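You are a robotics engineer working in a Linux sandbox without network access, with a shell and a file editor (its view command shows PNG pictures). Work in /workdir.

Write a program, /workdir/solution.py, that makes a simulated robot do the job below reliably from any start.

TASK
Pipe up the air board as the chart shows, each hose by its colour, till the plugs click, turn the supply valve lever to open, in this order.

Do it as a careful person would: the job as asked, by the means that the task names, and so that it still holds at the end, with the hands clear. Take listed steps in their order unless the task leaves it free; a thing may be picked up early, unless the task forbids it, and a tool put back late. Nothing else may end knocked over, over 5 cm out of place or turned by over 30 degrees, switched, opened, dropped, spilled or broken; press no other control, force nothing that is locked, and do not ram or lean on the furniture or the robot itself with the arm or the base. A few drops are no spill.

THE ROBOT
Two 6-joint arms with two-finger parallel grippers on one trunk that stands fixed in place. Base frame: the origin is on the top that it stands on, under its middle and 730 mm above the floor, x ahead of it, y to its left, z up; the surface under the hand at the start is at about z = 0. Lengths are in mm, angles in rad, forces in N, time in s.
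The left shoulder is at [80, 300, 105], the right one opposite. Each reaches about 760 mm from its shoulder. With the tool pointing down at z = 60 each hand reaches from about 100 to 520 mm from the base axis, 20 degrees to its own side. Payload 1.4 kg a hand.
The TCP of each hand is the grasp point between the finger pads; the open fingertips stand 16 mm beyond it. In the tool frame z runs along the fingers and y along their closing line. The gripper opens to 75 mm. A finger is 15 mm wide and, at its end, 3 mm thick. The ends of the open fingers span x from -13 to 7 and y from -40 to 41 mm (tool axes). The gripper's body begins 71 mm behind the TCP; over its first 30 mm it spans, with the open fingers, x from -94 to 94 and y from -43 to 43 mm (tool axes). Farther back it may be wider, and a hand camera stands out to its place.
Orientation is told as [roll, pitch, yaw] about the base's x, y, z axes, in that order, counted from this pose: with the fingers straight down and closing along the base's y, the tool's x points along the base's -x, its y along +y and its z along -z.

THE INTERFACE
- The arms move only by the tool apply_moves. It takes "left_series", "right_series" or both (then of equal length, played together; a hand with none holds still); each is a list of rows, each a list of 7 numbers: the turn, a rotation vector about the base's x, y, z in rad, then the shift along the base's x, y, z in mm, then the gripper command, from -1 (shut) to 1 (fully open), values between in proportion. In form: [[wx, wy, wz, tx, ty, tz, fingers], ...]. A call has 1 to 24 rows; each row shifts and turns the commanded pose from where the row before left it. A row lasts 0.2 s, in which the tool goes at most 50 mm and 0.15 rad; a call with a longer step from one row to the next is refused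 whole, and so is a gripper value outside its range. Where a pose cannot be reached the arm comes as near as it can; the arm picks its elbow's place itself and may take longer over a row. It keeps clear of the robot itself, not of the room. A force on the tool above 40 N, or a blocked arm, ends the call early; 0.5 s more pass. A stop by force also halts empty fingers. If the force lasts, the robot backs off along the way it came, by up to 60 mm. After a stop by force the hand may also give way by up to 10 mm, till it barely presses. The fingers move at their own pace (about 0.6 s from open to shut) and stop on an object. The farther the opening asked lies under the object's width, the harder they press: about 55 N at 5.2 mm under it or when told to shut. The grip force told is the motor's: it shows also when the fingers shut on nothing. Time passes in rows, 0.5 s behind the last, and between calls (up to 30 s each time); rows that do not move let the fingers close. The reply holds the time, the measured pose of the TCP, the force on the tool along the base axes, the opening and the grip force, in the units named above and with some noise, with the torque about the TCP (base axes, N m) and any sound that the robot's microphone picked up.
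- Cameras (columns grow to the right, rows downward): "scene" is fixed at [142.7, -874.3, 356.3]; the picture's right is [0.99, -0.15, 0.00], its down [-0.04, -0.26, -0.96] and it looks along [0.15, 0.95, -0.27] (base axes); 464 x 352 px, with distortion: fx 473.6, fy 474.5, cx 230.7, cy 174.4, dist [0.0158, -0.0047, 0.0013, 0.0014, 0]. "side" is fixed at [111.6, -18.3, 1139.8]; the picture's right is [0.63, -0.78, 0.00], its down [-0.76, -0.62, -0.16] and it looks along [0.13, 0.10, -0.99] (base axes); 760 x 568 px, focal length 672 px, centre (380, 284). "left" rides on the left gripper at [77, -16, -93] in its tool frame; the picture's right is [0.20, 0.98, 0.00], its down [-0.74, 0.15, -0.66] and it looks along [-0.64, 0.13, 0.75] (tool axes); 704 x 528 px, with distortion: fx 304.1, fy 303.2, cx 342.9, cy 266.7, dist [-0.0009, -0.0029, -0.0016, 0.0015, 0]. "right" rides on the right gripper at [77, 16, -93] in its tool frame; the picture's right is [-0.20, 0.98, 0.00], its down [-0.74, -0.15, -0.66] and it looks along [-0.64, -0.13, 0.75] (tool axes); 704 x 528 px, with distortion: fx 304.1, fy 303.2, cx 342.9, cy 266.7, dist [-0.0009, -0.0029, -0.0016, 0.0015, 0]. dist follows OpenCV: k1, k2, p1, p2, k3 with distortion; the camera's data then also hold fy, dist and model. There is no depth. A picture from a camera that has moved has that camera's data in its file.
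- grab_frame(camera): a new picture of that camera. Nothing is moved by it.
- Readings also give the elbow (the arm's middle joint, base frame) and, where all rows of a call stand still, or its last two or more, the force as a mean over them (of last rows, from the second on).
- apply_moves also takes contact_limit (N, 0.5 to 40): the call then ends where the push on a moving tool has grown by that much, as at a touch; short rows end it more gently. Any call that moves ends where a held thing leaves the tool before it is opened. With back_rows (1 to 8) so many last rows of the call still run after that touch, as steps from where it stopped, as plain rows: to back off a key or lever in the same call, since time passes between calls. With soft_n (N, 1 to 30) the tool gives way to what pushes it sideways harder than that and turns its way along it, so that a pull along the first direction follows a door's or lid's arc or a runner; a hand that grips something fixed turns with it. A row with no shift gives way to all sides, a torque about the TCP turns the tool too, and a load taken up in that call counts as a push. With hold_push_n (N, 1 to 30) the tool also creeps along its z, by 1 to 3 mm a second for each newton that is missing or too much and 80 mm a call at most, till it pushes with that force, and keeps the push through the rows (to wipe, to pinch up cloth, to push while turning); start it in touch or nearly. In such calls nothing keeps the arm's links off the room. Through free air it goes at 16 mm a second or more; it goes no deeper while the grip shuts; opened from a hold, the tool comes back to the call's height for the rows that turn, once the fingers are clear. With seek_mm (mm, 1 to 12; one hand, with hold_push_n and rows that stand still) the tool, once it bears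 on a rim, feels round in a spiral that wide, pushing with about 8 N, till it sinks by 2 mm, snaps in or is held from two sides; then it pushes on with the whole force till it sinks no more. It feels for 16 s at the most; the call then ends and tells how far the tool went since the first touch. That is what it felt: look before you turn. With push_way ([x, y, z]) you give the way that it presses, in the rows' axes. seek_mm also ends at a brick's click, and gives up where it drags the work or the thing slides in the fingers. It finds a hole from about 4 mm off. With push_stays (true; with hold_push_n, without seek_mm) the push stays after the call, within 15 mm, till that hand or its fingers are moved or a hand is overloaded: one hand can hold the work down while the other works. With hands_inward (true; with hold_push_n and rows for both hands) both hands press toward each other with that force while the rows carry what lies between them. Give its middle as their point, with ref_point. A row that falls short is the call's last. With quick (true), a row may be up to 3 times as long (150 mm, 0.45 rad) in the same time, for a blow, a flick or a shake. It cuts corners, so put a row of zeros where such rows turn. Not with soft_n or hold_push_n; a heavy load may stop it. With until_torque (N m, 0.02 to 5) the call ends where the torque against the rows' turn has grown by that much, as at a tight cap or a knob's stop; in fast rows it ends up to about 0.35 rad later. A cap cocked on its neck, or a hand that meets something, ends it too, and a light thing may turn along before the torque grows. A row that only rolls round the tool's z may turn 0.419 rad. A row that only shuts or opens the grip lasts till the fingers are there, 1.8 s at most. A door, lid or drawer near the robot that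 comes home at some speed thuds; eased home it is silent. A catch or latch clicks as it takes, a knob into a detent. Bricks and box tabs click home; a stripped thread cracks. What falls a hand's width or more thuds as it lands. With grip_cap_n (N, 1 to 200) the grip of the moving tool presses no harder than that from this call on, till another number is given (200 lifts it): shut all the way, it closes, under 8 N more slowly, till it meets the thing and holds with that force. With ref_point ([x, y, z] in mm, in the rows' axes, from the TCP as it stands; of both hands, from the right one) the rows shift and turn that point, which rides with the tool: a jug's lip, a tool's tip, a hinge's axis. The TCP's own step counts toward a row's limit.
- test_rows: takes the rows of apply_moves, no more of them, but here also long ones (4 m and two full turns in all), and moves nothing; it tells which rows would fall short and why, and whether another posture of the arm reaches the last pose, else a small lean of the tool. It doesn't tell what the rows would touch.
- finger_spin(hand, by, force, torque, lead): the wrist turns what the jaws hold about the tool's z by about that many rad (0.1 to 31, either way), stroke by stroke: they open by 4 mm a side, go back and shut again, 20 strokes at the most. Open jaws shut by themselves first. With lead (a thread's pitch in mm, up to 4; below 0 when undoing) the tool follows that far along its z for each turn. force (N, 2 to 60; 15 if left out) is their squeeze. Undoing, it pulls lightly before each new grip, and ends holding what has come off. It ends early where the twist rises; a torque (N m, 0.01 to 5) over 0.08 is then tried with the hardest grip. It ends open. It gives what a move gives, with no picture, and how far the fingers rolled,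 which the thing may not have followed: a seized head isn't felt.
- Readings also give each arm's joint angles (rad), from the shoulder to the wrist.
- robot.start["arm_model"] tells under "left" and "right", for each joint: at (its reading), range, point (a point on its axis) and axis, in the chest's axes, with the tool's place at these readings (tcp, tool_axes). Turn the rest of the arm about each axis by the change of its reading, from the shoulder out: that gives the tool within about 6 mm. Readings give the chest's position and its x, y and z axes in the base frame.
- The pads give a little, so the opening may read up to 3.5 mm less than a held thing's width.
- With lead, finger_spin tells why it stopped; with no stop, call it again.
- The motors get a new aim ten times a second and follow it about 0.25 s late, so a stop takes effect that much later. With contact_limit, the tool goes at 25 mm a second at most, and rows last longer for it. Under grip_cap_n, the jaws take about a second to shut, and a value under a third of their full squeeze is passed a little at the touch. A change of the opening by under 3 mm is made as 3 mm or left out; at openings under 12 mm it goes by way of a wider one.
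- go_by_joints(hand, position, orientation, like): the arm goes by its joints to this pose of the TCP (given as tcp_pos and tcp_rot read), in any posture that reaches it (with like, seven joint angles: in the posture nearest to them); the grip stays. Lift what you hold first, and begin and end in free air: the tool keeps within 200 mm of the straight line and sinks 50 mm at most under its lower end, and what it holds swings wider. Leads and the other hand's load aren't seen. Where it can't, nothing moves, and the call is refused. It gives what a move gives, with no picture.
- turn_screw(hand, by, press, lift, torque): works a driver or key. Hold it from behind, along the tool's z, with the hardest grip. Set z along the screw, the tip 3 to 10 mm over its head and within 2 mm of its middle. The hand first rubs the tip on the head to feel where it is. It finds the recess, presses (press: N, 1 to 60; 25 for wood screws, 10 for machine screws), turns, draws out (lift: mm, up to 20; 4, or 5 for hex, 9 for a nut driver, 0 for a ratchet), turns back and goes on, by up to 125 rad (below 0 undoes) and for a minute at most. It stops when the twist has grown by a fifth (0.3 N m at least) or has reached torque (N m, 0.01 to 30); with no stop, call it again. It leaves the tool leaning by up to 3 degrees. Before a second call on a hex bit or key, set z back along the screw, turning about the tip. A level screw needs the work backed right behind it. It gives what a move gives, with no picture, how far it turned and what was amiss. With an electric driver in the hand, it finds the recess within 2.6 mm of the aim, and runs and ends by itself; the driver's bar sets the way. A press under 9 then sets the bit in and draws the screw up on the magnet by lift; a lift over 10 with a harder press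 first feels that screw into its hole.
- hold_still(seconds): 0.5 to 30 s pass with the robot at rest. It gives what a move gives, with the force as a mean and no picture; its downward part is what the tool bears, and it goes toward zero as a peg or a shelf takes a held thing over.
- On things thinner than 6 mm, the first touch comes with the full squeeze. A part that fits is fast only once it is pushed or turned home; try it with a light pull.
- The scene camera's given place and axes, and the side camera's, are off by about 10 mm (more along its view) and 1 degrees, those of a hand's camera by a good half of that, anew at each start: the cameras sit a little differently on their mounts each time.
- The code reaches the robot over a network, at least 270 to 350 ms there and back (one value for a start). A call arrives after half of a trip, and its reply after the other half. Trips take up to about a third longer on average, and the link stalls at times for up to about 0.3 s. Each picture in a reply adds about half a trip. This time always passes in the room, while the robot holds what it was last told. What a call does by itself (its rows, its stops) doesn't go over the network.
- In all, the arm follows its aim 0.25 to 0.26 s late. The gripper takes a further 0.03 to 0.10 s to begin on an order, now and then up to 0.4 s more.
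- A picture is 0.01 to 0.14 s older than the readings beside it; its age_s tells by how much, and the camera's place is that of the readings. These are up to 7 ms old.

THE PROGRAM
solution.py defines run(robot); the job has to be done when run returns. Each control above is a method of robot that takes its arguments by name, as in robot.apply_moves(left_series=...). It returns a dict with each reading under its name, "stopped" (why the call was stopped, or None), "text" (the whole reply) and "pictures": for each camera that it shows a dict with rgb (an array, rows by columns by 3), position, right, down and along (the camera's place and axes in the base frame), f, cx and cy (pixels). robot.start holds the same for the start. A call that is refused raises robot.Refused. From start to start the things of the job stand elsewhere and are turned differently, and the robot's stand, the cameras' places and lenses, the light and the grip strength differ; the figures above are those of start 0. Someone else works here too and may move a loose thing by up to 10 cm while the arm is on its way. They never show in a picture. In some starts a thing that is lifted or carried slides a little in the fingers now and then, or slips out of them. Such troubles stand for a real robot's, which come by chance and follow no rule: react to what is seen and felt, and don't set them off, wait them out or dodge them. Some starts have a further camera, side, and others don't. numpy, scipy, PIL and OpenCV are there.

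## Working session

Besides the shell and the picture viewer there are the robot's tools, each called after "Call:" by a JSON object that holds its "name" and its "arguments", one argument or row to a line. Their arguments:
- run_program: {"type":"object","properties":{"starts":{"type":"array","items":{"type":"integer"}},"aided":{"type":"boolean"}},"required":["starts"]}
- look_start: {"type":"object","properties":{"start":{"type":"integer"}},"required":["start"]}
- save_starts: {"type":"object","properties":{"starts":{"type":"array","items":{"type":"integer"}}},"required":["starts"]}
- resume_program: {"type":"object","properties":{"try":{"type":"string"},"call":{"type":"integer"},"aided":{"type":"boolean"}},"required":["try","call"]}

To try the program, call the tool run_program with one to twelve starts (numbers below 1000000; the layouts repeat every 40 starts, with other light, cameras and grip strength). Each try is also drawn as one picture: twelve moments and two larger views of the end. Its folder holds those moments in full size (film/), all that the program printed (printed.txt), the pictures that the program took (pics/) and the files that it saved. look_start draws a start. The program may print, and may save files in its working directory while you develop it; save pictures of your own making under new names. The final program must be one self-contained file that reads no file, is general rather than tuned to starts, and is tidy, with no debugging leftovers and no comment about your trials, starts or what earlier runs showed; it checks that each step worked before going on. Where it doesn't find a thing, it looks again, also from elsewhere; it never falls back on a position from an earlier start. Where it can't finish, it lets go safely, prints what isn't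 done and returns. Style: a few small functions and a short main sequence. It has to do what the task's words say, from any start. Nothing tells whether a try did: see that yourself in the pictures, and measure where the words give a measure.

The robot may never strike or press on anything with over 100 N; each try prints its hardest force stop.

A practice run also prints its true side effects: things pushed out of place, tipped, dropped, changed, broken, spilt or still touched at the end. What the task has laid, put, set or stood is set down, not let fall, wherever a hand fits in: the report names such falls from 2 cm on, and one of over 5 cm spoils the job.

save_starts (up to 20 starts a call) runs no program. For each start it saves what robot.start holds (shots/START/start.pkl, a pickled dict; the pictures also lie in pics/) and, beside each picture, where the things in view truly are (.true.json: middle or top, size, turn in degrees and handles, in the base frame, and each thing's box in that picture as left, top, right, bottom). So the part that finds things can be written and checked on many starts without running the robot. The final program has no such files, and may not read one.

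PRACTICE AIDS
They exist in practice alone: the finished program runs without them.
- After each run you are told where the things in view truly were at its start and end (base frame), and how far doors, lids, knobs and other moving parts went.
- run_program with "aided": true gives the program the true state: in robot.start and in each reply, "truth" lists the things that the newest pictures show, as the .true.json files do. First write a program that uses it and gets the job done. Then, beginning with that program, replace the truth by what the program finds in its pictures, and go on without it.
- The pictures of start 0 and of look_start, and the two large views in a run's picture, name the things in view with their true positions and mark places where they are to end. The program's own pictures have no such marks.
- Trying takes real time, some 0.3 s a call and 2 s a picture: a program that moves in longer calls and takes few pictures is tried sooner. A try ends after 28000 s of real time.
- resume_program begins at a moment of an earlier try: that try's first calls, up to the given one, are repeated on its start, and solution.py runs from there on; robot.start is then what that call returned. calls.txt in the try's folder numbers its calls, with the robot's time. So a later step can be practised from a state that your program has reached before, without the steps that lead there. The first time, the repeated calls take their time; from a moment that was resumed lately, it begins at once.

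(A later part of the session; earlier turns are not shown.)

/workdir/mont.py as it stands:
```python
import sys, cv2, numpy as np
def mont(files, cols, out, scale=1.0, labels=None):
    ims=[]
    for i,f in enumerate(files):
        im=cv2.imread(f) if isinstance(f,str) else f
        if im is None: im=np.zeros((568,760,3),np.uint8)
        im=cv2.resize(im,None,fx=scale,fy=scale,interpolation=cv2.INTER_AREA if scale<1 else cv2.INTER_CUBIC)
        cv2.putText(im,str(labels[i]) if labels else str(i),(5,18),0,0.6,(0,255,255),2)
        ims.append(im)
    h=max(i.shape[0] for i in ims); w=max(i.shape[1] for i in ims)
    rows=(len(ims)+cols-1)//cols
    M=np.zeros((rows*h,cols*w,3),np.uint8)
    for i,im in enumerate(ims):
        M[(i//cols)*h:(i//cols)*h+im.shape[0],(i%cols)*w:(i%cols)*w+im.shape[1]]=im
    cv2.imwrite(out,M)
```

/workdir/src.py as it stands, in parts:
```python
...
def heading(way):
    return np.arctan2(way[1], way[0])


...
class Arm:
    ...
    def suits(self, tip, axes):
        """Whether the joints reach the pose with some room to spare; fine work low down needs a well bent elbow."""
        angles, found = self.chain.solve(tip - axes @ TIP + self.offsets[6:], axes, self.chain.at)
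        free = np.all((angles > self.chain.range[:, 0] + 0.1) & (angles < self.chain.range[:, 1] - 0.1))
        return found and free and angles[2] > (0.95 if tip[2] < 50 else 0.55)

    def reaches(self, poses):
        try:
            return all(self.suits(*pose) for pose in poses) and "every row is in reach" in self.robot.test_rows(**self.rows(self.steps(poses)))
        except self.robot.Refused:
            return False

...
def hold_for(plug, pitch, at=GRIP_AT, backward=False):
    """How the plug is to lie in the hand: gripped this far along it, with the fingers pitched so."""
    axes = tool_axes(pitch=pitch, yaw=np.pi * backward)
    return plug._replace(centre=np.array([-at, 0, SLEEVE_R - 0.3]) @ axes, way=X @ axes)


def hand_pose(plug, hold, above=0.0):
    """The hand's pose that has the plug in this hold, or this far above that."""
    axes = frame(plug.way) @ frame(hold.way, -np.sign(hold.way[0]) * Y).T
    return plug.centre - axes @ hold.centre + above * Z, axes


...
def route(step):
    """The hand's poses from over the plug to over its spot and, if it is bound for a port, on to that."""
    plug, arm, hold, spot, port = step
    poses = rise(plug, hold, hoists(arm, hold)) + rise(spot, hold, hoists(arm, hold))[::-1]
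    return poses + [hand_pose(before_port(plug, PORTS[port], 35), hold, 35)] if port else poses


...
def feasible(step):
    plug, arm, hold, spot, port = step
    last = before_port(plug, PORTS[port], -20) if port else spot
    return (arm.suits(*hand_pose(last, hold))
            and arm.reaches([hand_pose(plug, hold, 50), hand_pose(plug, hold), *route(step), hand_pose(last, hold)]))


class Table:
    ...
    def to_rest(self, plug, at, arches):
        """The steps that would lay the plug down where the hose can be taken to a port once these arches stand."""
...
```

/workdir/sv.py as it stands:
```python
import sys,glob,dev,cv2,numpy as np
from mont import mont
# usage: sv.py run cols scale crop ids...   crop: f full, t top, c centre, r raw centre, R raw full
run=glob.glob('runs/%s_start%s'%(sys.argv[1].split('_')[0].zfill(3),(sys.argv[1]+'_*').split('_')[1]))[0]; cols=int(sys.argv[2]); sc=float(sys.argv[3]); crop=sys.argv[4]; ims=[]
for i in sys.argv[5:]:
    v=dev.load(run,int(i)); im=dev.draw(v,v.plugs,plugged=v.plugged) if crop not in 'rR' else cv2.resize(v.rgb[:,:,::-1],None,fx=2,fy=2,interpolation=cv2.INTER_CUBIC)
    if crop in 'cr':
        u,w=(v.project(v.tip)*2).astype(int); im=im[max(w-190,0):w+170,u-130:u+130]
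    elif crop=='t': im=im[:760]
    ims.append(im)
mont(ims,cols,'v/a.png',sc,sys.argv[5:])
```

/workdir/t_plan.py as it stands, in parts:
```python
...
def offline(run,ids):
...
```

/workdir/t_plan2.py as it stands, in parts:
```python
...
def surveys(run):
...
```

View /workdir/v/b2.png

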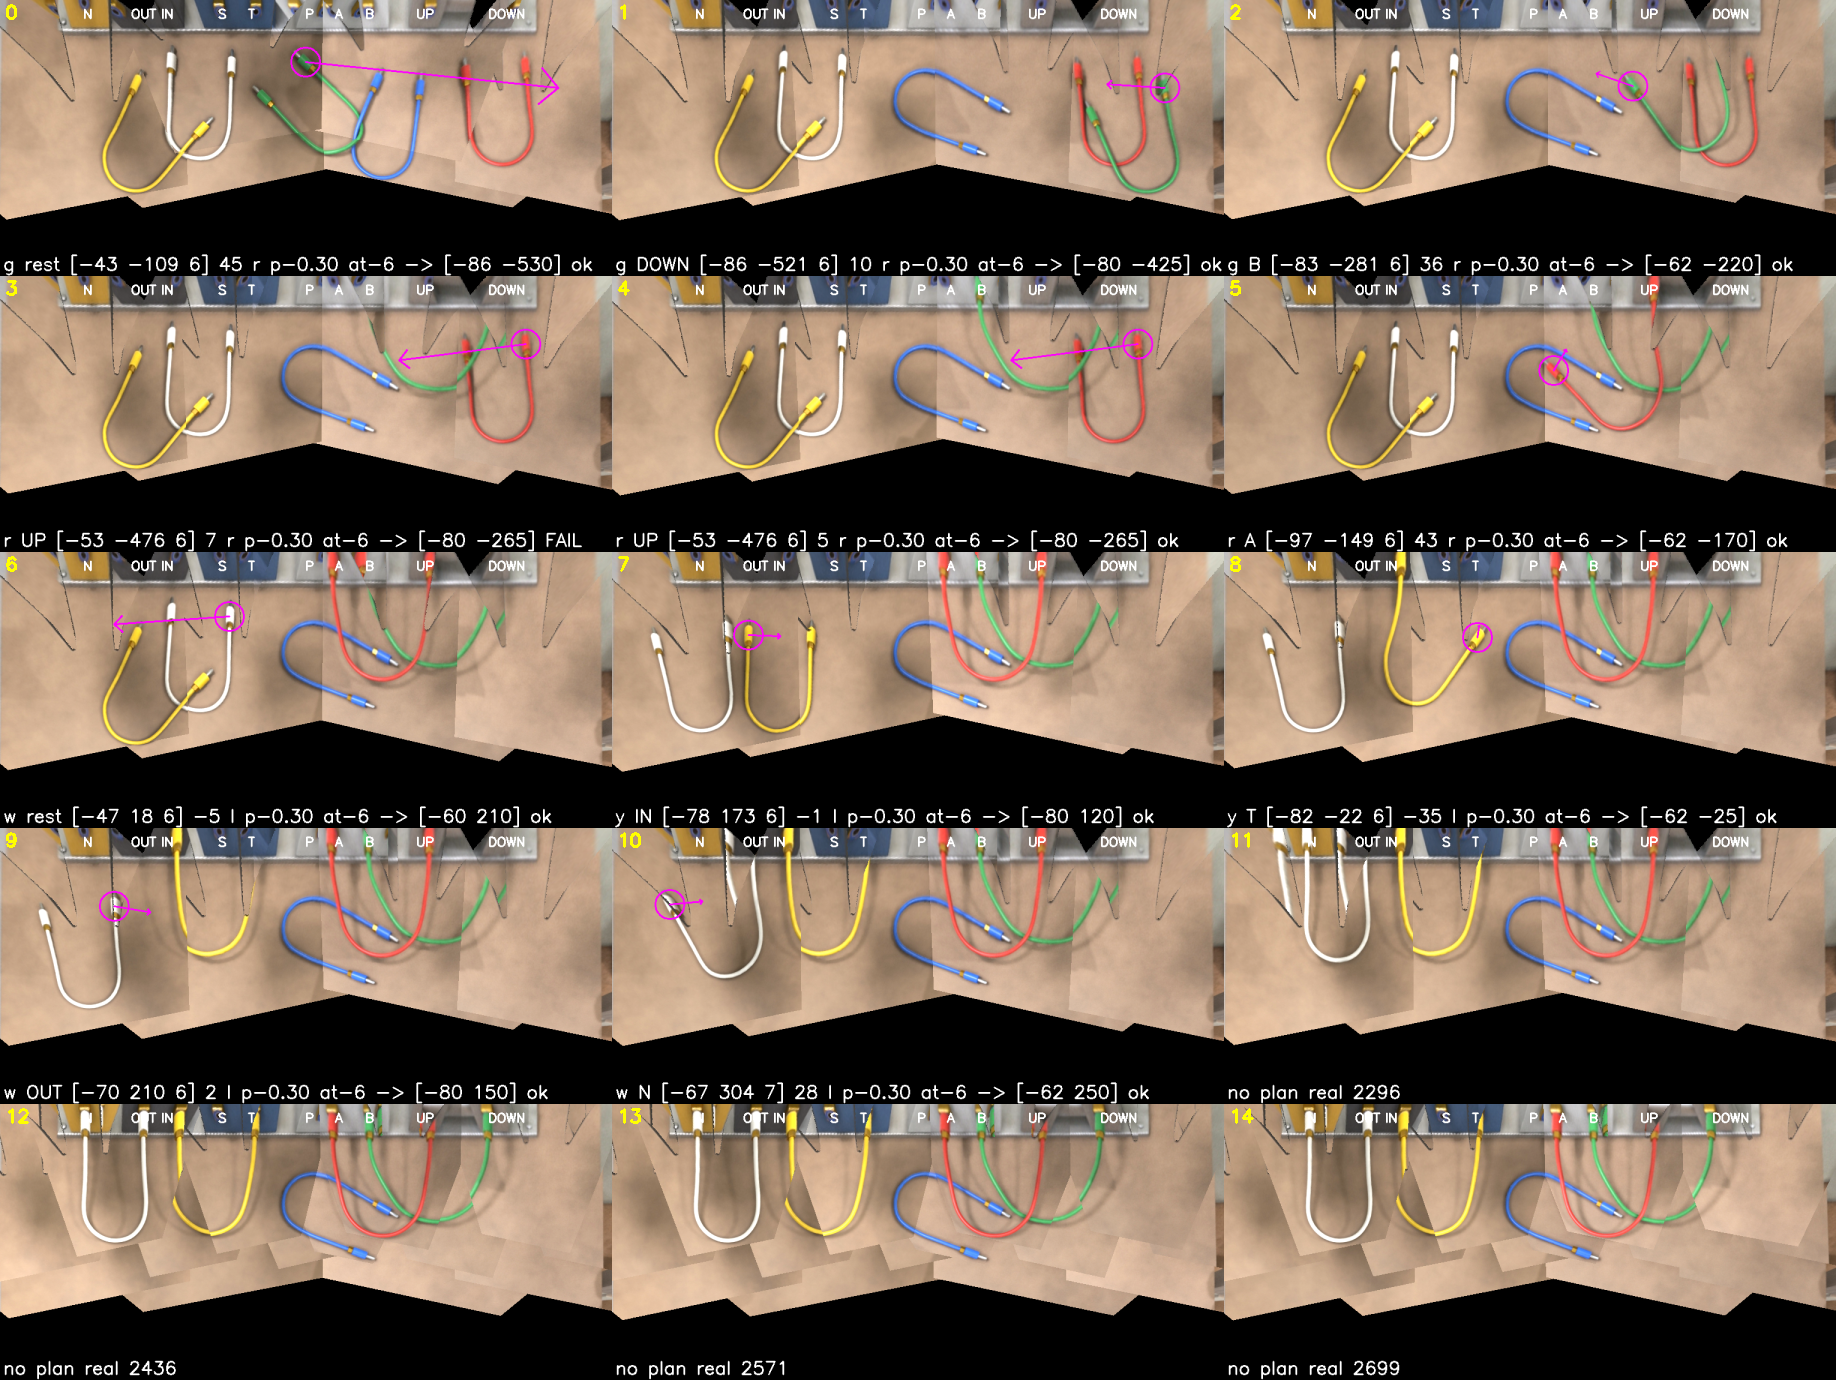

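```bash
cd /workdir && cat > t_why2.py <<'E'
import sys,numpy as np,dev,src
from src import *
from t_plan import offline
from t_plan2 import surveys
r,s,k=sys.argv[1].split('_'); run='runs/%s_start%s'%(r.zfill(3),s); ids,txt=surveys(run)[int(k)]
T=offline(run,ids); c=sys.argv[2]
print(np.degrees(T.arms[0].chain.range).round())
for cost,plug,at in T.grips(c,[]):
    grips=[(a.name[0],p,b) for b in (False,True) for p in (-0.3,-0.1,0.1,0.3,-0.5) for a in T.arms if a.reaches([hand_pose(plug,hold_for(plug,p,at,b),50),hand_pose(plug,hold_for(plug,p,at,b))])]
    st=list(islice(T.to_rest(plug,at,T.closed),12))
    print('%.1f'%cost,at,plug.centre.round(),'%.0f'%np.degrees(heading(plug.way)),' '.join('%s%.1f%s'%(a,p,'b'*b) for a,p,b in grips),len(st),sum(feasible(x) for x in st))
    for x in st[:1]: print('     ',x.spot.centre,[int(x.arm.suits(*p)) for p in route(x)])
E
python t_why2.py 24_13_14 blue; python - <<'E'
from PIL import Image
import glob
print(sorted(glob.glob('/workdir/runs/024_start3/film/*'))[-4:])
E
python top.py 24_3 3 0.6 2 19
```

```text
[[-148.0  173.0]
 [ -88.0  118.0]
 [   2.0  175.0]
 [ -88.0   88.0]
 [   2.0  178.0]
 [-118.0  118.0]]
0.0 -6.0 [-187.0 -199.0    7.0] -113 l-0.3 l-0.1 l0.1 l-0.5 r-0.3b r-0.1b r0.1b r-0.5b 12 0
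      [-164.0  -30.0    6.5] [1, 0, 0, 1, 1, 1, 1, 1, 1, 1]
1.0 -15.5 [-187.0 -199.0    7.0] -113 l-0.3 l-0.1 l0.1 l-0.5 r-0.3b r-0.1b r0.1b r-0.5b 12 0
      [-164.0  -30.0    6.5] [1, 0, 0, 1, 1, 1, 1, 1, 1, 1]
2.0 -50.0 [-186.0 -200.0    6.0] -111 l-0.3 l-0.1 l0.1 l-0.5 r-0.3b r-0.1b r0.1b r-0.5b 12 0
      [-164.0  -30.0    6.5] [1, 0, 0, 1, 1, 1, 1, 1, 1, 1]
2.5 -80.0 [-186.0 -200.0    6.0] -111 l-0.3 l-0.1 l0.1 l-0.5 r-0.3b r-0.1b r0.1b l0.3b r-0.5b 12 0
      [-164.0  -30.0    6.5] [1, 0, 0, 1, 1, 1, 1, 1, 1, 1]
8.0 -6.0 [-117.0 -237.0   13.0] -123 l-0.3 l-0.1 l-0.5 r-0.3b l-0.1b r-0.1b l0.1b r0.1b l0.3b r-0.5b 12 0
      [-190.0   90.0    6.5] [0, 0, 0, 0, 0, 1, 1, 1, 1, 1]
9.0 -15.5 [-117.0 -237.0   13.0] -123 l-0.3 l-0.1 l-0.5 r-0.3b l-0.1b r-0.1b l0.1b r0.1b l0.3b r-0.5b 12 0
      [-190.0   90.0    6.5] [0, 0, 0, 0, 0, 1, 1, 1, 1, 1]
10.0 -50.0 [-117.0 -237.0   12.0] -123 l-0.3 l-0.1 l-0.5 r-0.3b l-0.1b r-0.1b l0.1b r0.1b l0.3b r-0.5b 12 0
      [-190.0   90.0    6.5] [1, 0, 0, 0, 0, 1, 1, 1, 1, 1]
10.5 -80.0 [-116.0 -239.0   12.0] -120 l-0.3 l-0.1 l-0.5 r-0.3b l-0.1b r-0.1b l0.1b l0.3b r-0.5b 12 0
      [-190.0   90.0    6.5] [1, 0, 0, 0, 0, 1, 1, 1, 1, 1]
['/workdir/runs/024_start3/film/08_878s.png', '/workdir/runs/024_start3/film/09_1084s.png', '/workdir/runs/024_start3/film/10_1266s.png', '/workdir/runs/024_start3/film/11_1541s.png']
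```

View /workdir/v/a.png

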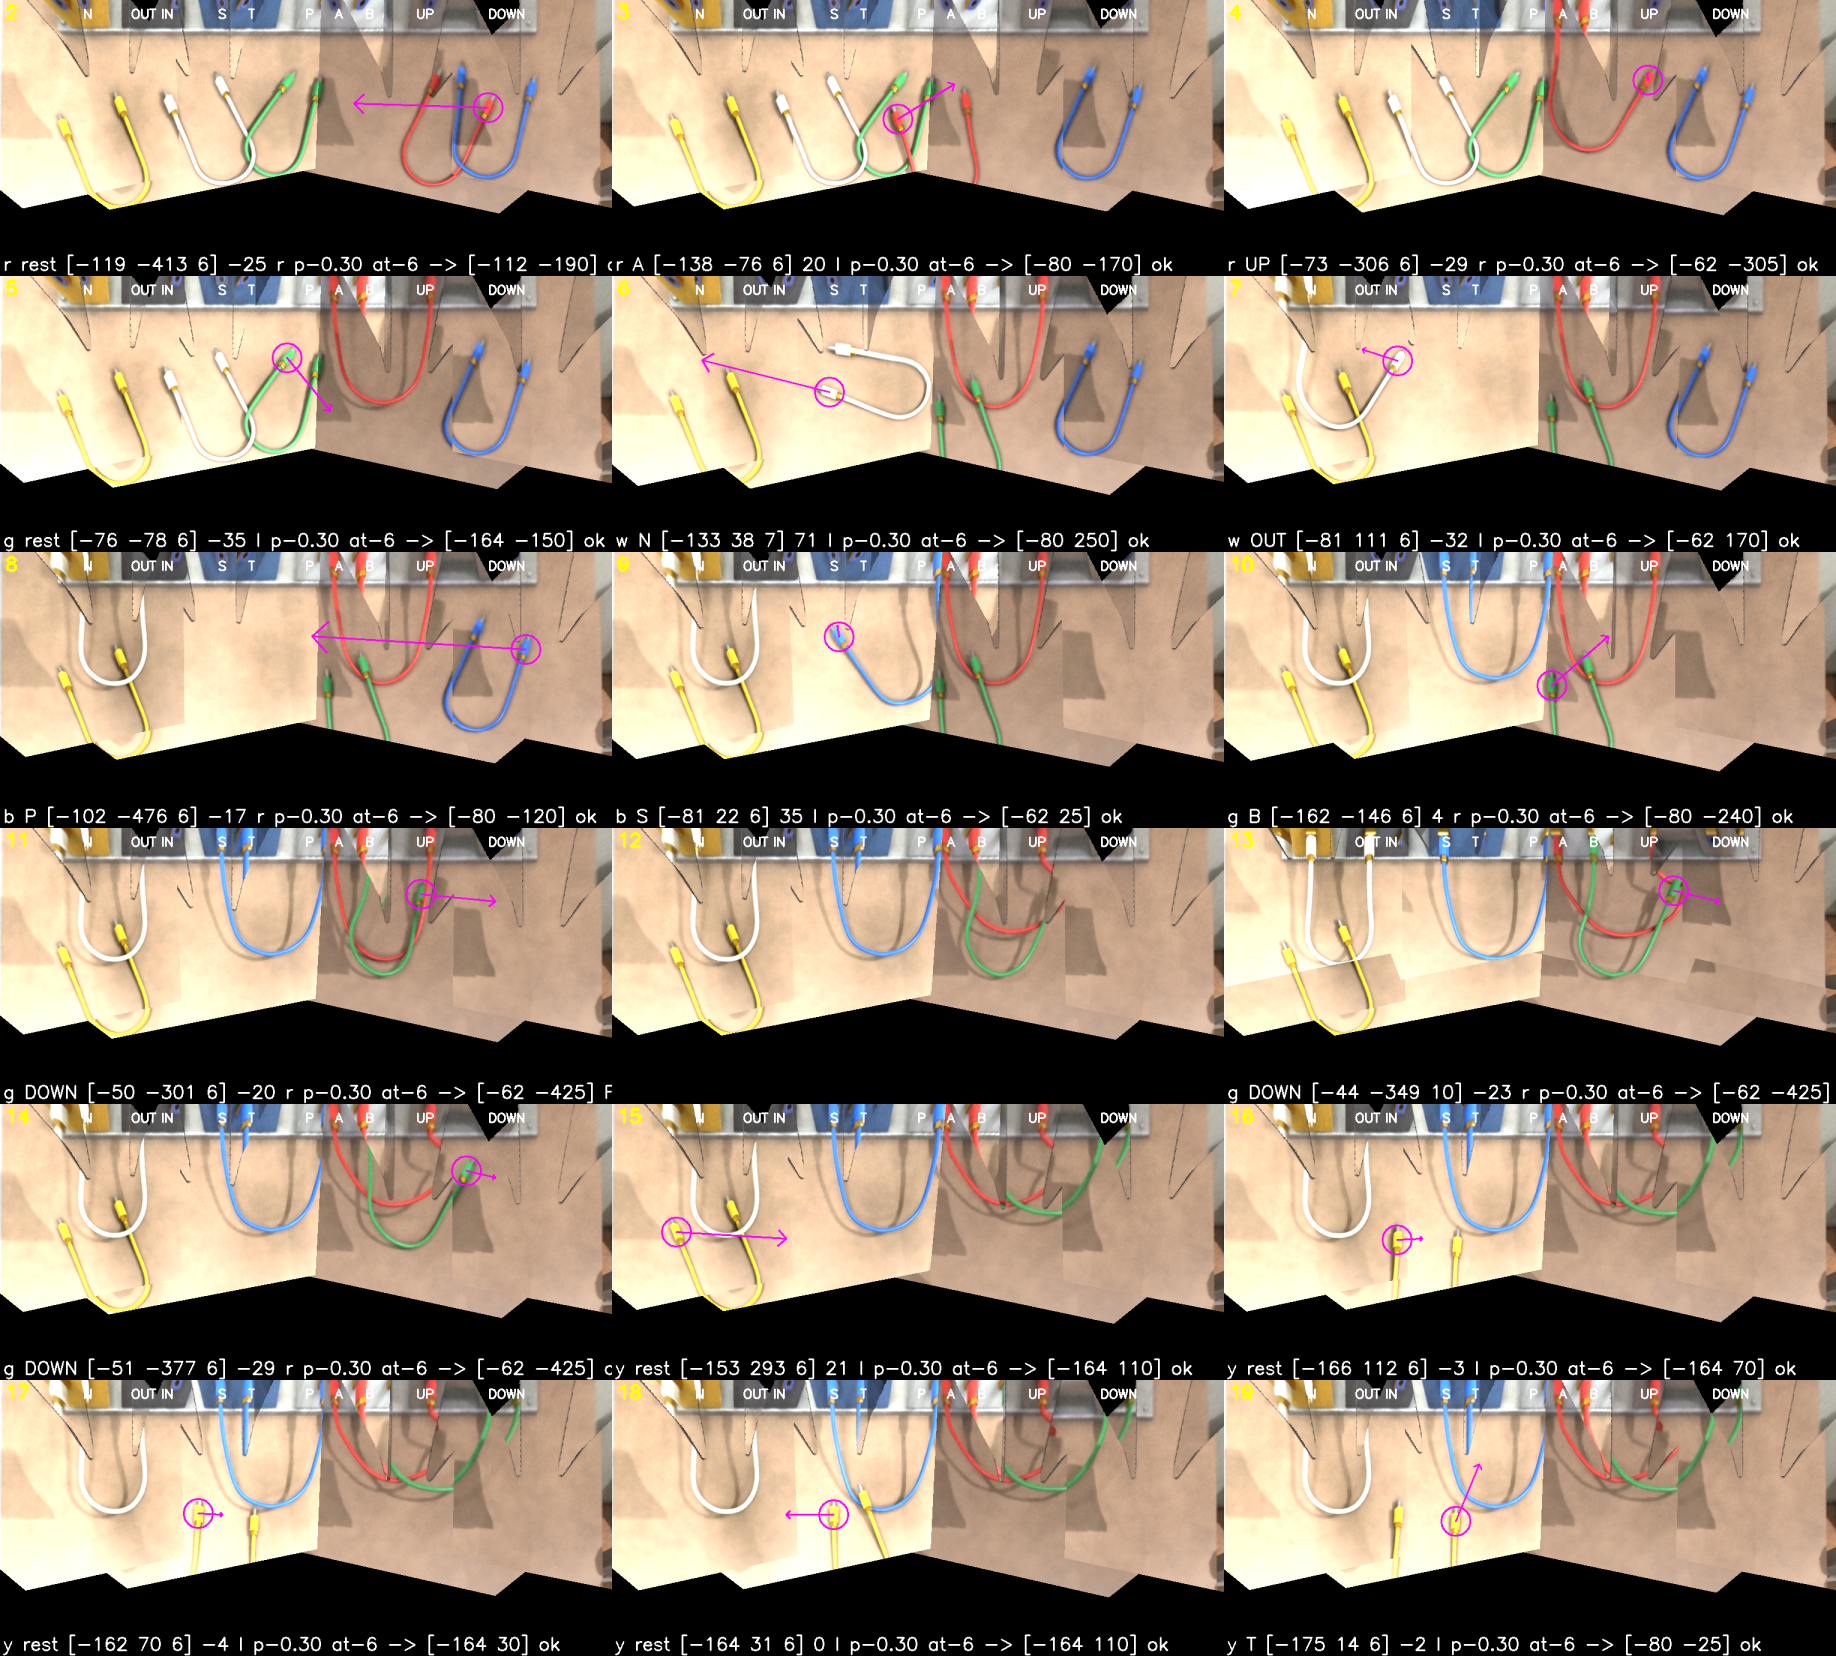

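```bash
cd /workdir && grep -B3 "NOTE check UP" runs/024_start3/trace.txt | grep -E "look|check" | cut -c1-120; python tr.py 24_3 150 154 | cut -c1-200 | tail -24; n=$(grep -B3 "NOTE check UP" runs/024_start3/trace.txt | grep look | awk '{print $2}' | tail -1); python sv.py 24_3 3 0.45 R 149 150 151 152 154 $n
```

```text
    look 275 r placed [141.0 196.0] miss [ 0.2 -0.0 -0.0] [-0.0  1.2  0.5] tip [ -33.5 -304.4   90.4]
NOTE check UP [  15.0 -305.0   44.6] 0.9 real 3612
 |v150 yaw 7 tilt -1 q 0.48 ERR [-17.0 -2.5 4.5] 3 {'tilt': 73, 'foot_top_z': [46.0, 77.0]} h [9.2 -0.0 -8.5] stem [-44.6 -348.7 65.3]
r t 831.40 7 [-46.8 -360.1 39.8] [13.5 -16.1 2.7] F [-8.4 14.7 4.2] w 11.50
aim miss [-18.8 64.9 -0.2] |v151 UNPL yaw 7 tilt -3 q 0.41 ERR [-15.9 -7.1 3.0] 3 {'tilt': 71, 'foot_top_z': [26.0, 58.0]} h [9.2 0.0 -8.5] stem [-30.5 -359.3 44.0]
r t 834.40 6 [-57.9 -350.6 53.1] [17.8 -15.8 1.1] F [-1.7 2.3 0.1] w 11.50 row 6 BLOCKED one
aim miss [-6.9 74.4 -11.9] |v152 UNPL yaw 7 tilt -2 q 0.41 ERR [-17.0 -3.0 4.2] 4 {'tilt': 72, 'foot_top_z': [38.0, 70.0]} h [9.3 -0.0 -8.6] stem [-41.7 -350.3 57.3]
r t 838.40 6 [-57.0 -361.6 58.8] [14.0 -17.4 2.5] F [1.2 17.4 -4.2] w 11.50
aim miss [-6.0 63.4 -6.1] |v153 UNPL yaw 7 tilt -1 q 0.42 ERR [-16.0 -7.9 3.9] 3 {'tilt': 73, 'foot_top_z': [45.0, 76.0]} h [9.1 -0.0 -8.5] stem [-40.7 -361.0 63.5]
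r t 842.60 5 [-61.1 -347.6 61.5] [18.7 -16.3 1.0] F [-0.5 2.9 0.2] w 11.50 row 5 BLOCKED one
aim miss [-10.0 77.4 -3.4]
r t 844.90 7 [-53.0 -358.2 26.2] [14.4 -20.7 2.5] F [-1.0 15.6 8.0] w 11.50
aim miss [5.6 66.8 10.8] |v154 UNPL
r t 849.10 15 [-56.1 -343.7 20.8] [20.7 -19.7 -0.1] F [-1.9 2.6 2.7] w 11.50 row 12 BLOCKED one
aim miss [2.5 81.3 19.4]
r t 850.60 2 [-55.1 -348.5 18.2] [17.8 -20.0 0.6] F [-2.9 1.4 0.4] w 21.80
r t 852.50 5 [-53.7 -364.5 81.2] [14.9 -21.4 1.6] F [-0.2 0.6 -2.0] w 21.60
aim miss [7.2 -10.5 -3.8]
NOTE STEP g DOWN [-50 -301 6] -20 r p-0.30 at-6 -> [-62 -425] FAIL t=852 v154 real 2416
r t 854.60 6 [-203.6 -265.9 139.4] [-1.1 -8.2 1.1] F [-1.4 -2.0 -2.0] w 27.60
aim miss [-0.3 -6.8 3.1]
```

View /workdir/v/a.png

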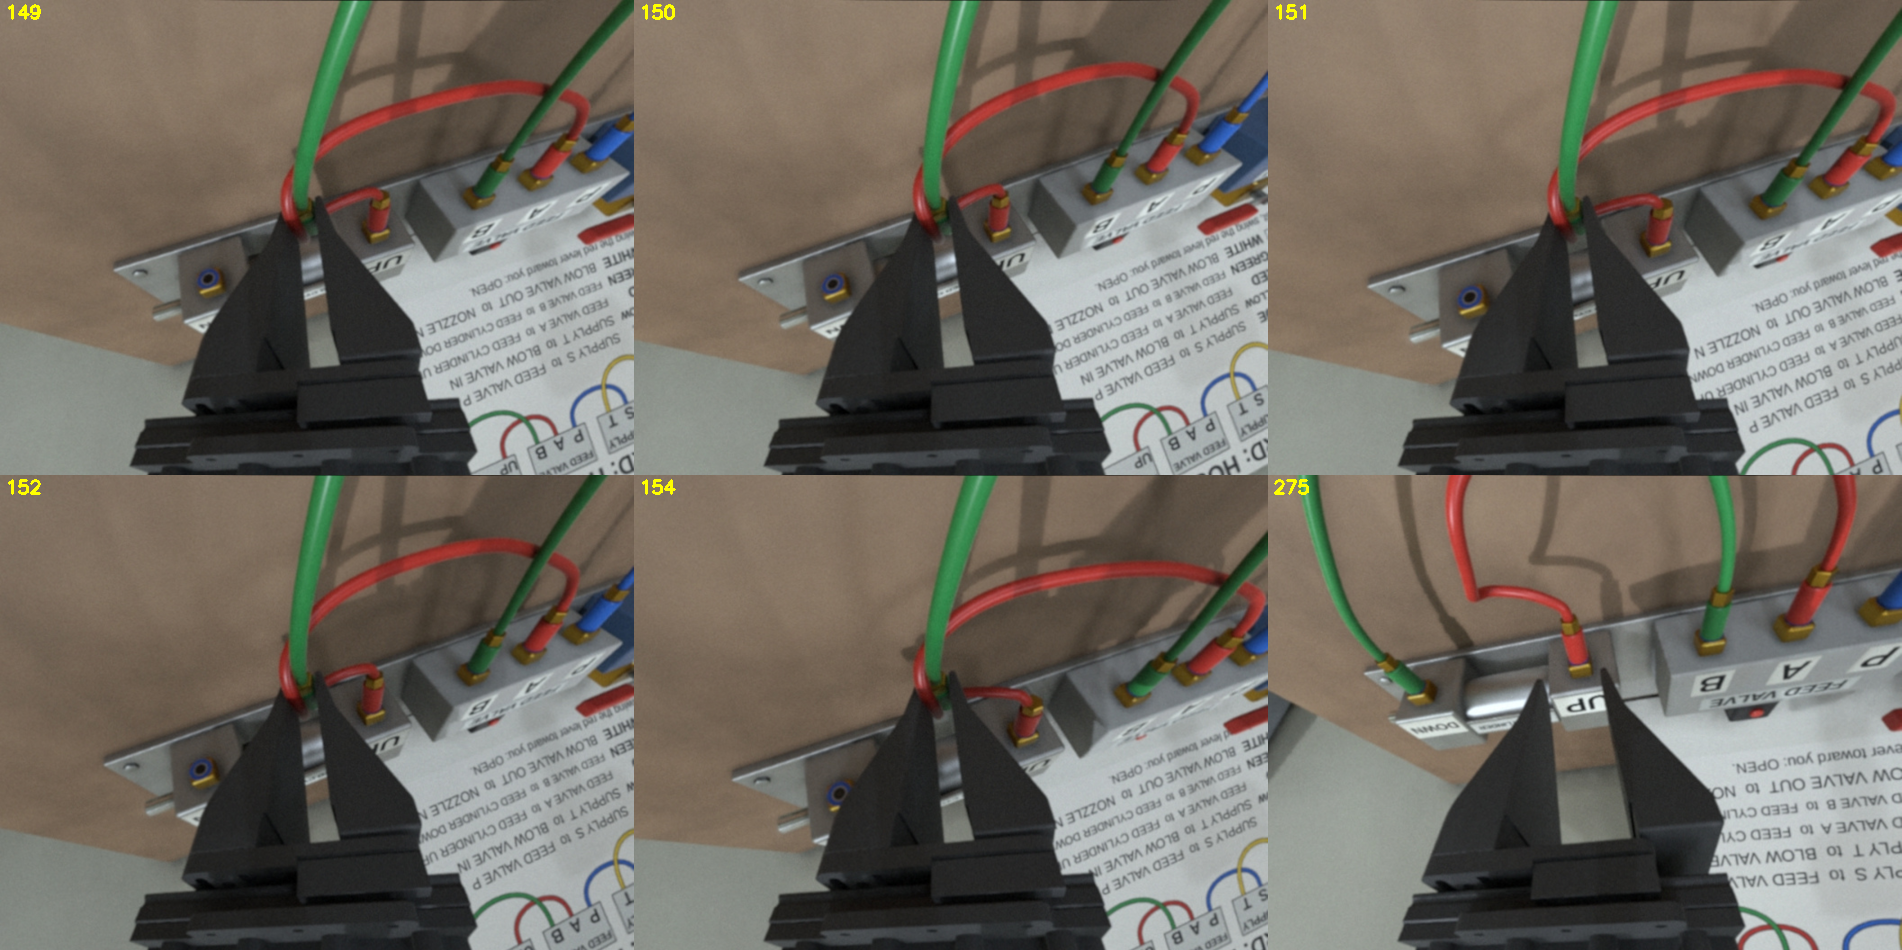

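```bash
cd /workdir && for s in 4 5; do grep -E "lever|LEVER" runs/024_start$s/trace.txt | sed 's/NOTE //; s/ real.*//; s/  lever //; s/\.00 /:/' | paste -sd' '; done; n=$(grep -n "NOTE LEVER" runs/024_start5/trace.txt | sed -n 2p | cut -d: -f1); sed -n "$((n-22)),$((n-3))p" runs/024_start5/trace.txt | grep -E "mv|lever" | cut -c1-130; for a in "3 22" "4 37" "4 118" "4 145" "10 64" "13 46" "15 134"; do set -- $a; echo "--- $a"; python tr.py 24_$1 $(($2-1)) $2 | grep -B11 "NOTE STEP" | grep -E "down|held|over|two|lanes|near|pressed|STEP| h \[" | cut -c1-170 | sed "s/{'tilt.*}//" | tail -5; done
```

```text
LEVER left 0.0 7:0.00 10:0.00 13:10.00 13:23.00 13:33.00 13:44.00 13:54.00 13:60.00 13:66.00 13:None 16:None 19:59.00 22:27.00 25:6.00 28:7.00 LEVER left 6.0 7:6.00 10:8.00 13:16.00 13:22.00 13:25.00 16:40.00 16:54.00 16:73.00 16:90.00 16:90.00 LEVER left 90.0
LEVER left 1.0 7:0.00 10:0.00 13:0.00 16:7.00 16:18.00 16:29.00 16:36.00 16:45.00 16:52.00 16:None 19:64.00 19:63.00 22:33.00 25:10.00 28:11.00 LEVER left 10.0 7:10.00 10:10.00 13:14.00 16:24.00 16:31.00 16:37.00 16:49.00 16:59.00 16:None 19:75.00 19:66.00 22:38.00 25:9.00 28:None 31:None 34:None 37:None LEVER left 11.0 7:11.00 10:12.00 13:18.00 13:25.00 13:31.00 13:35.00 16:42.00 16:50.00 16:57.00 16:66.00 16:87.00 16:90.00 19:None LEVER left 90.0
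    mv l t 1080.00 13 tip [ 39.9 -38.1  68.1] rpy [ -0.5 -24.8 -19.0] F [-10.4  14.0   8.4] w 0.00
  lever 22.00 33.00
    mv l t 1082.70 6 tip [ 59.0 -49.8  66.9] rpy [ -0.3 -25.5 -19.8] F [-15.1  17.9   8.1] w 0.00
    mv l t 1086.20 13 tip [ 51.1 -84.0  49.1] rpy [ -5.0 -24.5 -22.1] F [-6.8  7.5  6.9] w 0.00
  lever 25.00 10.00
    mv l t 1089.60 9 tip [ 56.7 -80.6  49.4] rpy [ -2.3 -25.0 -24.6] F [-16.9   8.8   1.0] w 0.00
    mv l t 1093.60 15 tip [ 140.2 -120.5  109.0] rpy [ -4.6 -47.6 -21.7] F [-4.1  2.0 -0.4] w 0.00
  lever 28.00 11.00
    mv l t 1096.70 8 tip [ 96.2 -64.0 104.0] rpy [  1.4 -35.6 -21.4] F [ 3.2 -2.3  0.1] w 0.00
    mv l t 1098.20 3 tip [ 91.7 -65.8 118.0] rpy [  0.4 -35.5 -20.8] F [-0.6  1.1 -2.0] w 0.00
    mv l t 1099.60 3 tip [ 38.1 -63.8 127.2] rpy [  0.2 -37.3 -20.9] F [ 2.5 -1.4  1.4] w 0.00
    mv l t 1101.00 2 tip [ 38.0 -63.8 127.2] rpy [  0.2 -37.3 -20.9] F [ 3.0 -1.7  0.2] w 0.00
--- 3 22
aim miss [-0.9 -0.8 -0.7] |v22 over [-76.9 -324.0 6.7] yaw -26 tilt -1 q 0.83 ERR [0.7 -0.8 -0.4] 0 
down [-1.0 0.7 0.5]
held [-8.1 0.0 -3.3] [-95.6 0.0 29.5] width 11.50
r t 130.70 5 [-84.7 -322.7 28.1] [-0.1 -15.9 -26.3] F [-0.4 0.0 -3.1] w 0.00 row 5 the held thing left the tool; the commanded pose is now the measured one
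NOTE STEP r rest [-77 -323 6] -27 r p-0.30 at-6 -> [-164 -210] FAIL t=134 v22 real 345
--- 4 37
 |v36 yaw -0 tilt 1 q 0.22 ERR [-29.1 -3.5 -27.0] -11  h [-15.8 0.0 -1.3] stem [9.4 24.4 47.6]
pressed 25 9.44 False
l t 161.60 15 [-32.2 25.7 48.9] [-0.5 -10.6 0.6] F [-1.3 -0.2 -1.1] w 4.80 row 9 BLOCKED one |v37 UNPL yaw 0 tilt 2 q 0.18 ERR [-42.9 -0.1 -29.8] -11 {'tilt': 129, 'foot_
pressed 30 0.00 False
NOTE STEP b S [-88 -35 6] 10 l p-0.30 at-6 -> [-62 25] FAIL t=166 v37 real 495
--- 4 118
 |v117 over [-135.9 92.0 7.5] yaw -28 tilt -0 q 0.88 ERR [0.6 0.2 0.4] -1 
aim miss [1.0 0.5 2.4] |v118 over [-135.2 91.7 6.8] yaw -28 tilt 0 q 0.89 ERR [1.4 -0.2 -0.2] -1 
down [-0.1 0.1 5.7]
NOTE STEP w N [-135 92 7] -30 l p-0.30 at-6 -> [-80 270] FAIL t=548 v118 real 1484
--- 4 145
down [-0.5 0.5 0.9]
held [-6.9 -0.0 -3.5] [-95.4 -0.0 30.1] width 11.40
l t 687.60 5 [-78.8 308.2 85.0] [-0.3 -18.0 29.8] F [-0.1 -0.3 -1.7] w 0.00 row 5 the held thing left the tool; the commanded pose is now the measured one
NOTE STEP w N [-72 309 6] 31 l p-0.30 at-6 -> [-62 250] FAIL t=691 v145 real 1841
--- 10 64
 |v63 yaw -0 tilt 1 q 0.73 ERR [-2.6 0.1 2.0] 1  h [-3.8 -0.0 -7.3] stem [-0.1 250.0 47.3]
NOTE STEP w N [-176 30 7] 20 l p-0.30 at-6 -> [-80 250] FAIL t=318 v64 real 858
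--- 13 46
aim miss [-0.3 0.6 1.5] |v46 UNPL over [-53.0 -477.1 6.6] yaw 5 tilt -0 q 0.88 ERR [1.0 -0.7 -0.4] 0 
down [-0.8 0.4 1.0]
held [-7.8 0.0 -3.1] [-95.7 0.0 29.1] width 11.60
r t 344.50 5 [-60.2 -477.5 27.5] [0.3 -17.2 4.7] F [0.0 0.1 -1.7] w 0.00 row 5 the held thing left the tool; the commanded pose is now the measured one
NOTE STEP r UP [-53 -476 6] 7 r p-0.30 at-6 -> [-80 -265] FAIL t=348 v46 real 818
--- 15 134
 |v133 yaw 0 tilt -2 q 0.80 ERR [-3.4 0.5 2.7] 0  h [-4.6 0.0 -6.9] stem [-1.9 -424.4 46.0]
r t 641.30 13 [-46.5 -425.3 38.6] [0.0 -12.8 0.2] F [-1.4 -0.8 0.7] w 11.50 row 8 BLOCKED one |v134 UNPL yaw 0 tilt -5 q 0.77 ERR [-18.6 -0.1 1.0] 0 {'tilt': 90, 'foot_to
pressed 25 -16.15 False
NOTE STEP g DOWN [-95 -370 7] -43 r p-0.30 at-6 -> [-62 -425] FAIL t=645 v134 real 1705
```

```bash
cd /workdir && n=$(grep -n "NOTE LEVER" runs/024_start5/trace.txt | sed -n 2p | cut -d: -f1); sed -n "$((n-56)),$((n-14))p" runs/024_start5/trace.txt | grep -E "mv|lever|look" | sed 's/  */ /g; s/\[ /[/g; s/ w 0.00//; s/mv l //' | cut -c1-110; for s in 0 3 8 9 10 12 14; do grep -E "  lever" runs/024_start$s/trace.txt | sed 's/  lever //; s/\.00 /:/; s/\.00//' | paste -sd' '; done
```

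```text
 look 213 l placed [135.0 136.0] miss [0.1 -0.1 0.1] [0.5 0.7 0.3] tip [76.3 -63.4 78.6]
 lever 16.00 29.00
 t 1037.70 4 tip [75.5 -64.2 79.0] rpy [0.8 -30.6 -21.0] F [12.3 -2.5 4.8]
 t 1041.20 13 tip [68.3 -60.3 78.5] rpy [0.9 -29.2 -21.0] F [8.3 0.8 2.6]
 look 214 l placed [145.0 149.0] miss [0.0 -0.1 0.1] [0.3 0.4 -0.2] tip [68.6 -59.9 78.3]
 lever 16.00 36.00
 t 1043.60 4 tip [67.9 -60.4 78.4] rpy [0.8 -30.1 -20.9] F [11.3 -1.9 5.1]
 t 1047.10 13 tip [60.1 -55.4 77.5] rpy [0.9 -28.7 -21.0] F [4.9 2.0 3.6]
 look 215 l placed [158.0 164.0] miss [0.1 -0.0 0.1] [0.3 -0.1 0.7] tip [60.4 -55.4 78.2]
 lever 16.00 45.00
 t 1049.50 4 tip [59.5 -56.5 78.7] rpy [0.7 -29.5 -20.9] F [13.9 -3.2 6.2]
 t 1053.00 13 tip [51.0 -53.1 77.0] rpy [-0.0 -27.2 -20.6] F [5.9 1.7 3.6]
 look 216 l placed [173.0 182.0] miss [-0.0 -0.0 0.1] [0.5 0.6 0.5] tip [51.5 -52.5 77.5]
 lever 16.00 52.00
 t 1055.20 3 tip [49.4 -54.0 77.7] rpy [0.1 -27.4 -22.2] F [12.3 -1.2 5.8]
 t 1058.70 13 tip [-33.0 -36.6 44.7] rpy [-1.8 -9.5 -24.0] F [-1.0 1.1 0.6]
 look 217 l placed [171.0 203.0] miss [0.1 1.3 -0.2] [-5.0 -0.5 -0.7] tip [-38.4 -37.1 44.0]
 lever 16.00 None
 t 1063.30 15 tip [5.8 -43.7 58.8] rpy [-1.1 -17.1 -21.9] F [-5.8 0.1 1.3]
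 t 1067.00 13 tip [1.8 -4.1 55.9] rpy [5.5 -13.0 -21.3] F [-3.7 6.0 2.5]
 look 218 l placed [196.0 223.0] miss [0.0 0.2 -0.1] [-0.1 0.9 -0.9] tip [1.7 -3.2 55.0]
 lever 19.00 64.00
 t 1070.30 9 tip [3.7 -5.8 54.1] rpy [4.3 -14.9 -20.6] F [-8.2 8.9 7.9]
 t 1073.80 13 tip [27.5 -13.1 73.8] rpy [3.2 -21.4 -20.0] F [-8.2 10.9 11.9]
 look 219 l placed [194.0 219.0] miss [0.2 0.0 0.0] [-0.9 1.8 2.0] tip [26.6 -11.2 75.8]
 lever 19.00 63.00
 t 1076.50 6 tip [36.5 -29.7 74.6] rpy [0.8 -24.1 -19.2] F [-12.9 14.9 9.7]
 t 1080.00 13 tip [39.9 -38.1 68.1] rpy [-0.5 -24.8 -19.0] F [-10.4 14.0 8.4]
 look 220 l placed [184.0 201.0] miss [0.1 0.2 0.1] [-0.1 0.4 -0.3] tip [39.8 -37.7 67.8]
 lever 22.00 33.00
 t 1082.70 6 tip [59.0 -49.8 66.9] rpy [-0.3 -25.5 -19.8] F [-15.1 17.9 8.1]
 t 1086.20 13 tip [51.1 -84.0 49.1] rpy [-5.0 -24.5 -22.1] F [-6.8 7.5 6.9]
 look 221 l placed [163.0 186.0] miss [-0.1 0.1 -0.1] [-1.1 -2.2 -1.5] tip [49.9 -86.3 47.6]
 lever 25.00 10.00
 t 1089.60 9 tip [56.7 -80.6 49.4] rpy [-2.3 -25.0 -24.6] F [-16.9 8.8 1.0]
7:0 10:0 13:3 16:19 16:27 16:38 16:50 16:74 16:90 16:90
7:0 10:0 13:8 13:19 13:26 13:40 13:54 13:72 13:80 13:90 13:90
7:0 10:0 13:4 16:39 16:59 16:62 19:77 19:89 19:90
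7:0 10:1 13:6 16:29 16:44 16:61 16:82 16:90 16:90
7:0 10:0 13:4 16:20 16:31 16:39 16:50 16:59 16:76 16:90 16:90
7:0 10:1 13:7 13:19 13:32 13:45 13:61 13:74 13:84 13:90 13:90
7:0 10:0 13:12 13:24 13:29 16:42 16:57 16:71 16:87 16:90 19:89
```

```bash
cd /workdir && f(){ python tr.py $1 $2 $3 | sed "s/{'tilt': \([0-9]*\).*\]}/T\1/; s/aim miss/am/; s/^[lr] t [0-9.]* //" | cut -c1-150; }; f 24_4 31 36 | tail -22; echo; f 24_10 55 64 | grep -E "v[0-9]" ; echo; f 24_15 131 134 | tail -14
```

```text
 |v31 yaw -0 tilt -1 q 0.32 ERR [-30.1 -0.9 -20.2] -8 T133 h [-17.4 -0.0 -1.2] stem [-5.6 24.0 42.5]
2 [-48.0 25.3 38.0] [-0.3 -15.5 0.1] F [-3.6 1.4 -0.1] w 4.80
am [-1.6 0.3 -1.1] |v32 yaw 0 tilt 3 q 0.28 ERR [-29.8 -0.0 -19.7] -7 T133 h [-17.9 0.0 -1.0] stem [-3.4 25.1 45.6]
2 [-48.2 24.8 40.5] [-0.2 -12.1 -0.2] F [-3.5 0.8 -0.3] w 4.80
am [-0.9 -0.2 0.3] |v33 yaw -1 tilt 3 q 0.36 ERR [-28.4 0.1 -18.2] -8 T133 h [-19.4 0.0 -0.7] stem [-1.9 24.9 47.0]
2 [-48.9 24.0 42.0] [-0.2 -9.5 -0.0] F [-4.5 1.1 -0.9] w 4.80
am [0.1 -1.0 0.9] |v34 yaw -0 tilt 0 q 0.44 ERR [-28.4 -0.8 -17.9] -8 T133 h [-19.4 0.0 -0.7] stem [-1.9 24.1 46.1]
4 [-46.5 24.4 41.4] [0.3 -8.6 -0.0] F [-4.0 0.5 -0.8] w 4.80
am [-6.0 0.3 -0.7]
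11 [-34.4 22.9 42.4] [-0.6 -10.1 0.1] F [1.4 -0.7 1.0] w 4.80 |v35 yaw -0 tilt 1 q 0.20 ERR [-27.8 -1.7 -27.5] -9 T135 h [-15.8 0.0 -1.3] stem [8.7 23
13 [-33.4 23.8 42.7] [-0.4 -10.4 -0.0] F [-0.8 -0.4 0.2] w 4.80 |v36 yaw -0 tilt 1 q 0.22 ERR [-29.1 -3.5 -27.0] -11 T129 h [-15.8 0.0 -1.3] stem [9.4
pressed 25 9.44 False
15 [-32.2 25.7 48.9] [-0.5 -10.6 0.6] F [-1.3 -0.2 -1.1] w 4.80 row 9 BLOCKED one

 |v55 yaw -0 tilt 0 q 0.78 ERR [-3.4 -0.3 2.6] 1 T90 h [-3.8 -0.0 -7.3] stem [-2.9 248.5 43.7]
am [-0.2 0.1 -1.2] |v56 yaw -0 tilt -0 q 0.85 ERR [-3.2 -0.3 2.5] 1 T90 h [-3.8 -0.0 -7.3] stem [-2.7 249.5 43.4]
am [1.4 0.3 1.8] |v57 yaw 0 tilt 0 q 0.85 ERR [-2.6 -0.6 2.6] 0 T90 h [-3.8 -0.0 -7.4] stem [-1.1 250.5 46.6]
am [2.5 -0.1 2.3] |v58 yaw -0 tilt 0 q 0.74 ERR [-2.9 0.1 2.4] 1 T90 h [-3.8 -0.0 -7.4] stem [-0.4 249.9 47.6]
am [2.2 0.4 2.2] |v59 yaw -0 tilt 1 q 0.76 ERR [-2.7 -0.1 2.3] -0 T90 h [-3.8 -0.0 -7.3] stem [-0.2 249.9 47.5]
am [2.0 -0.1 1.7] |v60 yaw -0 tilt 1 q 0.79 ERR [-2.8 -0.0 2.2] 1 T90 h [-3.8 -0.0 -7.3] stem [-0.3 250.0 47.5]
am [2.3 -0.3 2.0] |v61 yaw -0 tilt 1 q 0.81 ERR [-2.7 -0.0 2.1] 1 T90 h [-3.8 -0.0 -7.3] stem [-0.2 249.9 47.4]
am [2.2 0.1 1.8] |v62 yaw -0 tilt 1 q 0.76 ERR [-2.7 0.0 1.9] 1 T90 h [-3.8 -0.0 -7.4] stem [-0.2 249.9 47.2]
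am [2.3 0.1 1.7] |v63 yaw -0 tilt 1 q 0.73 ERR [-2.6 0.1 2.0] 1 T90 h [-3.8 -0.0 -7.3] stem [-0.1 250.0 47.3]
am [-5.7 -1.1 -6.8] |v64
NOTE STEP w N [-176 30 7] 20 l p-0.30 at-6 -> [-80 250] FAIL t=318 v64 real 858

am [-6.4 -0.0 2.3]
11 [-31.4 -423.9 39.0] [0.1 -15.9 0.2] F [-5.5 -0.5 0.8] w 11.50 |v133 yaw 0 tilt -2 q 0.80 ERR [-3.4 0.5 2.7] 0 T89 h [-4.6 0.0 -6.9] stem [-1.9 -424
4 [-34.9 -425.4 37.1] [-0.0 -17.8 -0.0] F [2.5 0.0 -0.2] w 11.50
am [10.9 -0.7 -1.8]
4 [-33.2 -425.3 37.4] [0.1 -15.8 0.0] F [-6.4 -0.4 0.2] w 11.50
am [-10.3 0.1 0.3]
13 [-46.5 -425.3 38.6] [0.0 -12.8 0.2] F [-1.4 -0.8 0.7] w 11.50 row 8 BLOCKED one |v134 UNPL yaw 0 tilt -5 q 0.77 ERR [-18.6 -0.1 1.0] 0 T90 h [-4.6 
pressed 25 -16.15 False
2 [-28.4 -425.3 40.1] [0.0 -16.8 0.2] F [-0.6 -0.6 -0.3] w 21.60
4 [-38.4 -425.4 81.4] [0.0 -16.4 0.2] F [-0.9 -0.1 -0.4] w 21.60
am [-2.0 -0.0 -3.8]
NOTE STEP g DOWN [-95 -370 7] -43 r p-0.30 at-6 -> [-62 -425] FAIL t=645 v134 real 1705
2 [-33.2 -424.9 88.6] [0.0 -17.2 -0.1] F [-3.8 1.7 -2.3] w 27.40
am [0.3 0.1 -0.2]
```

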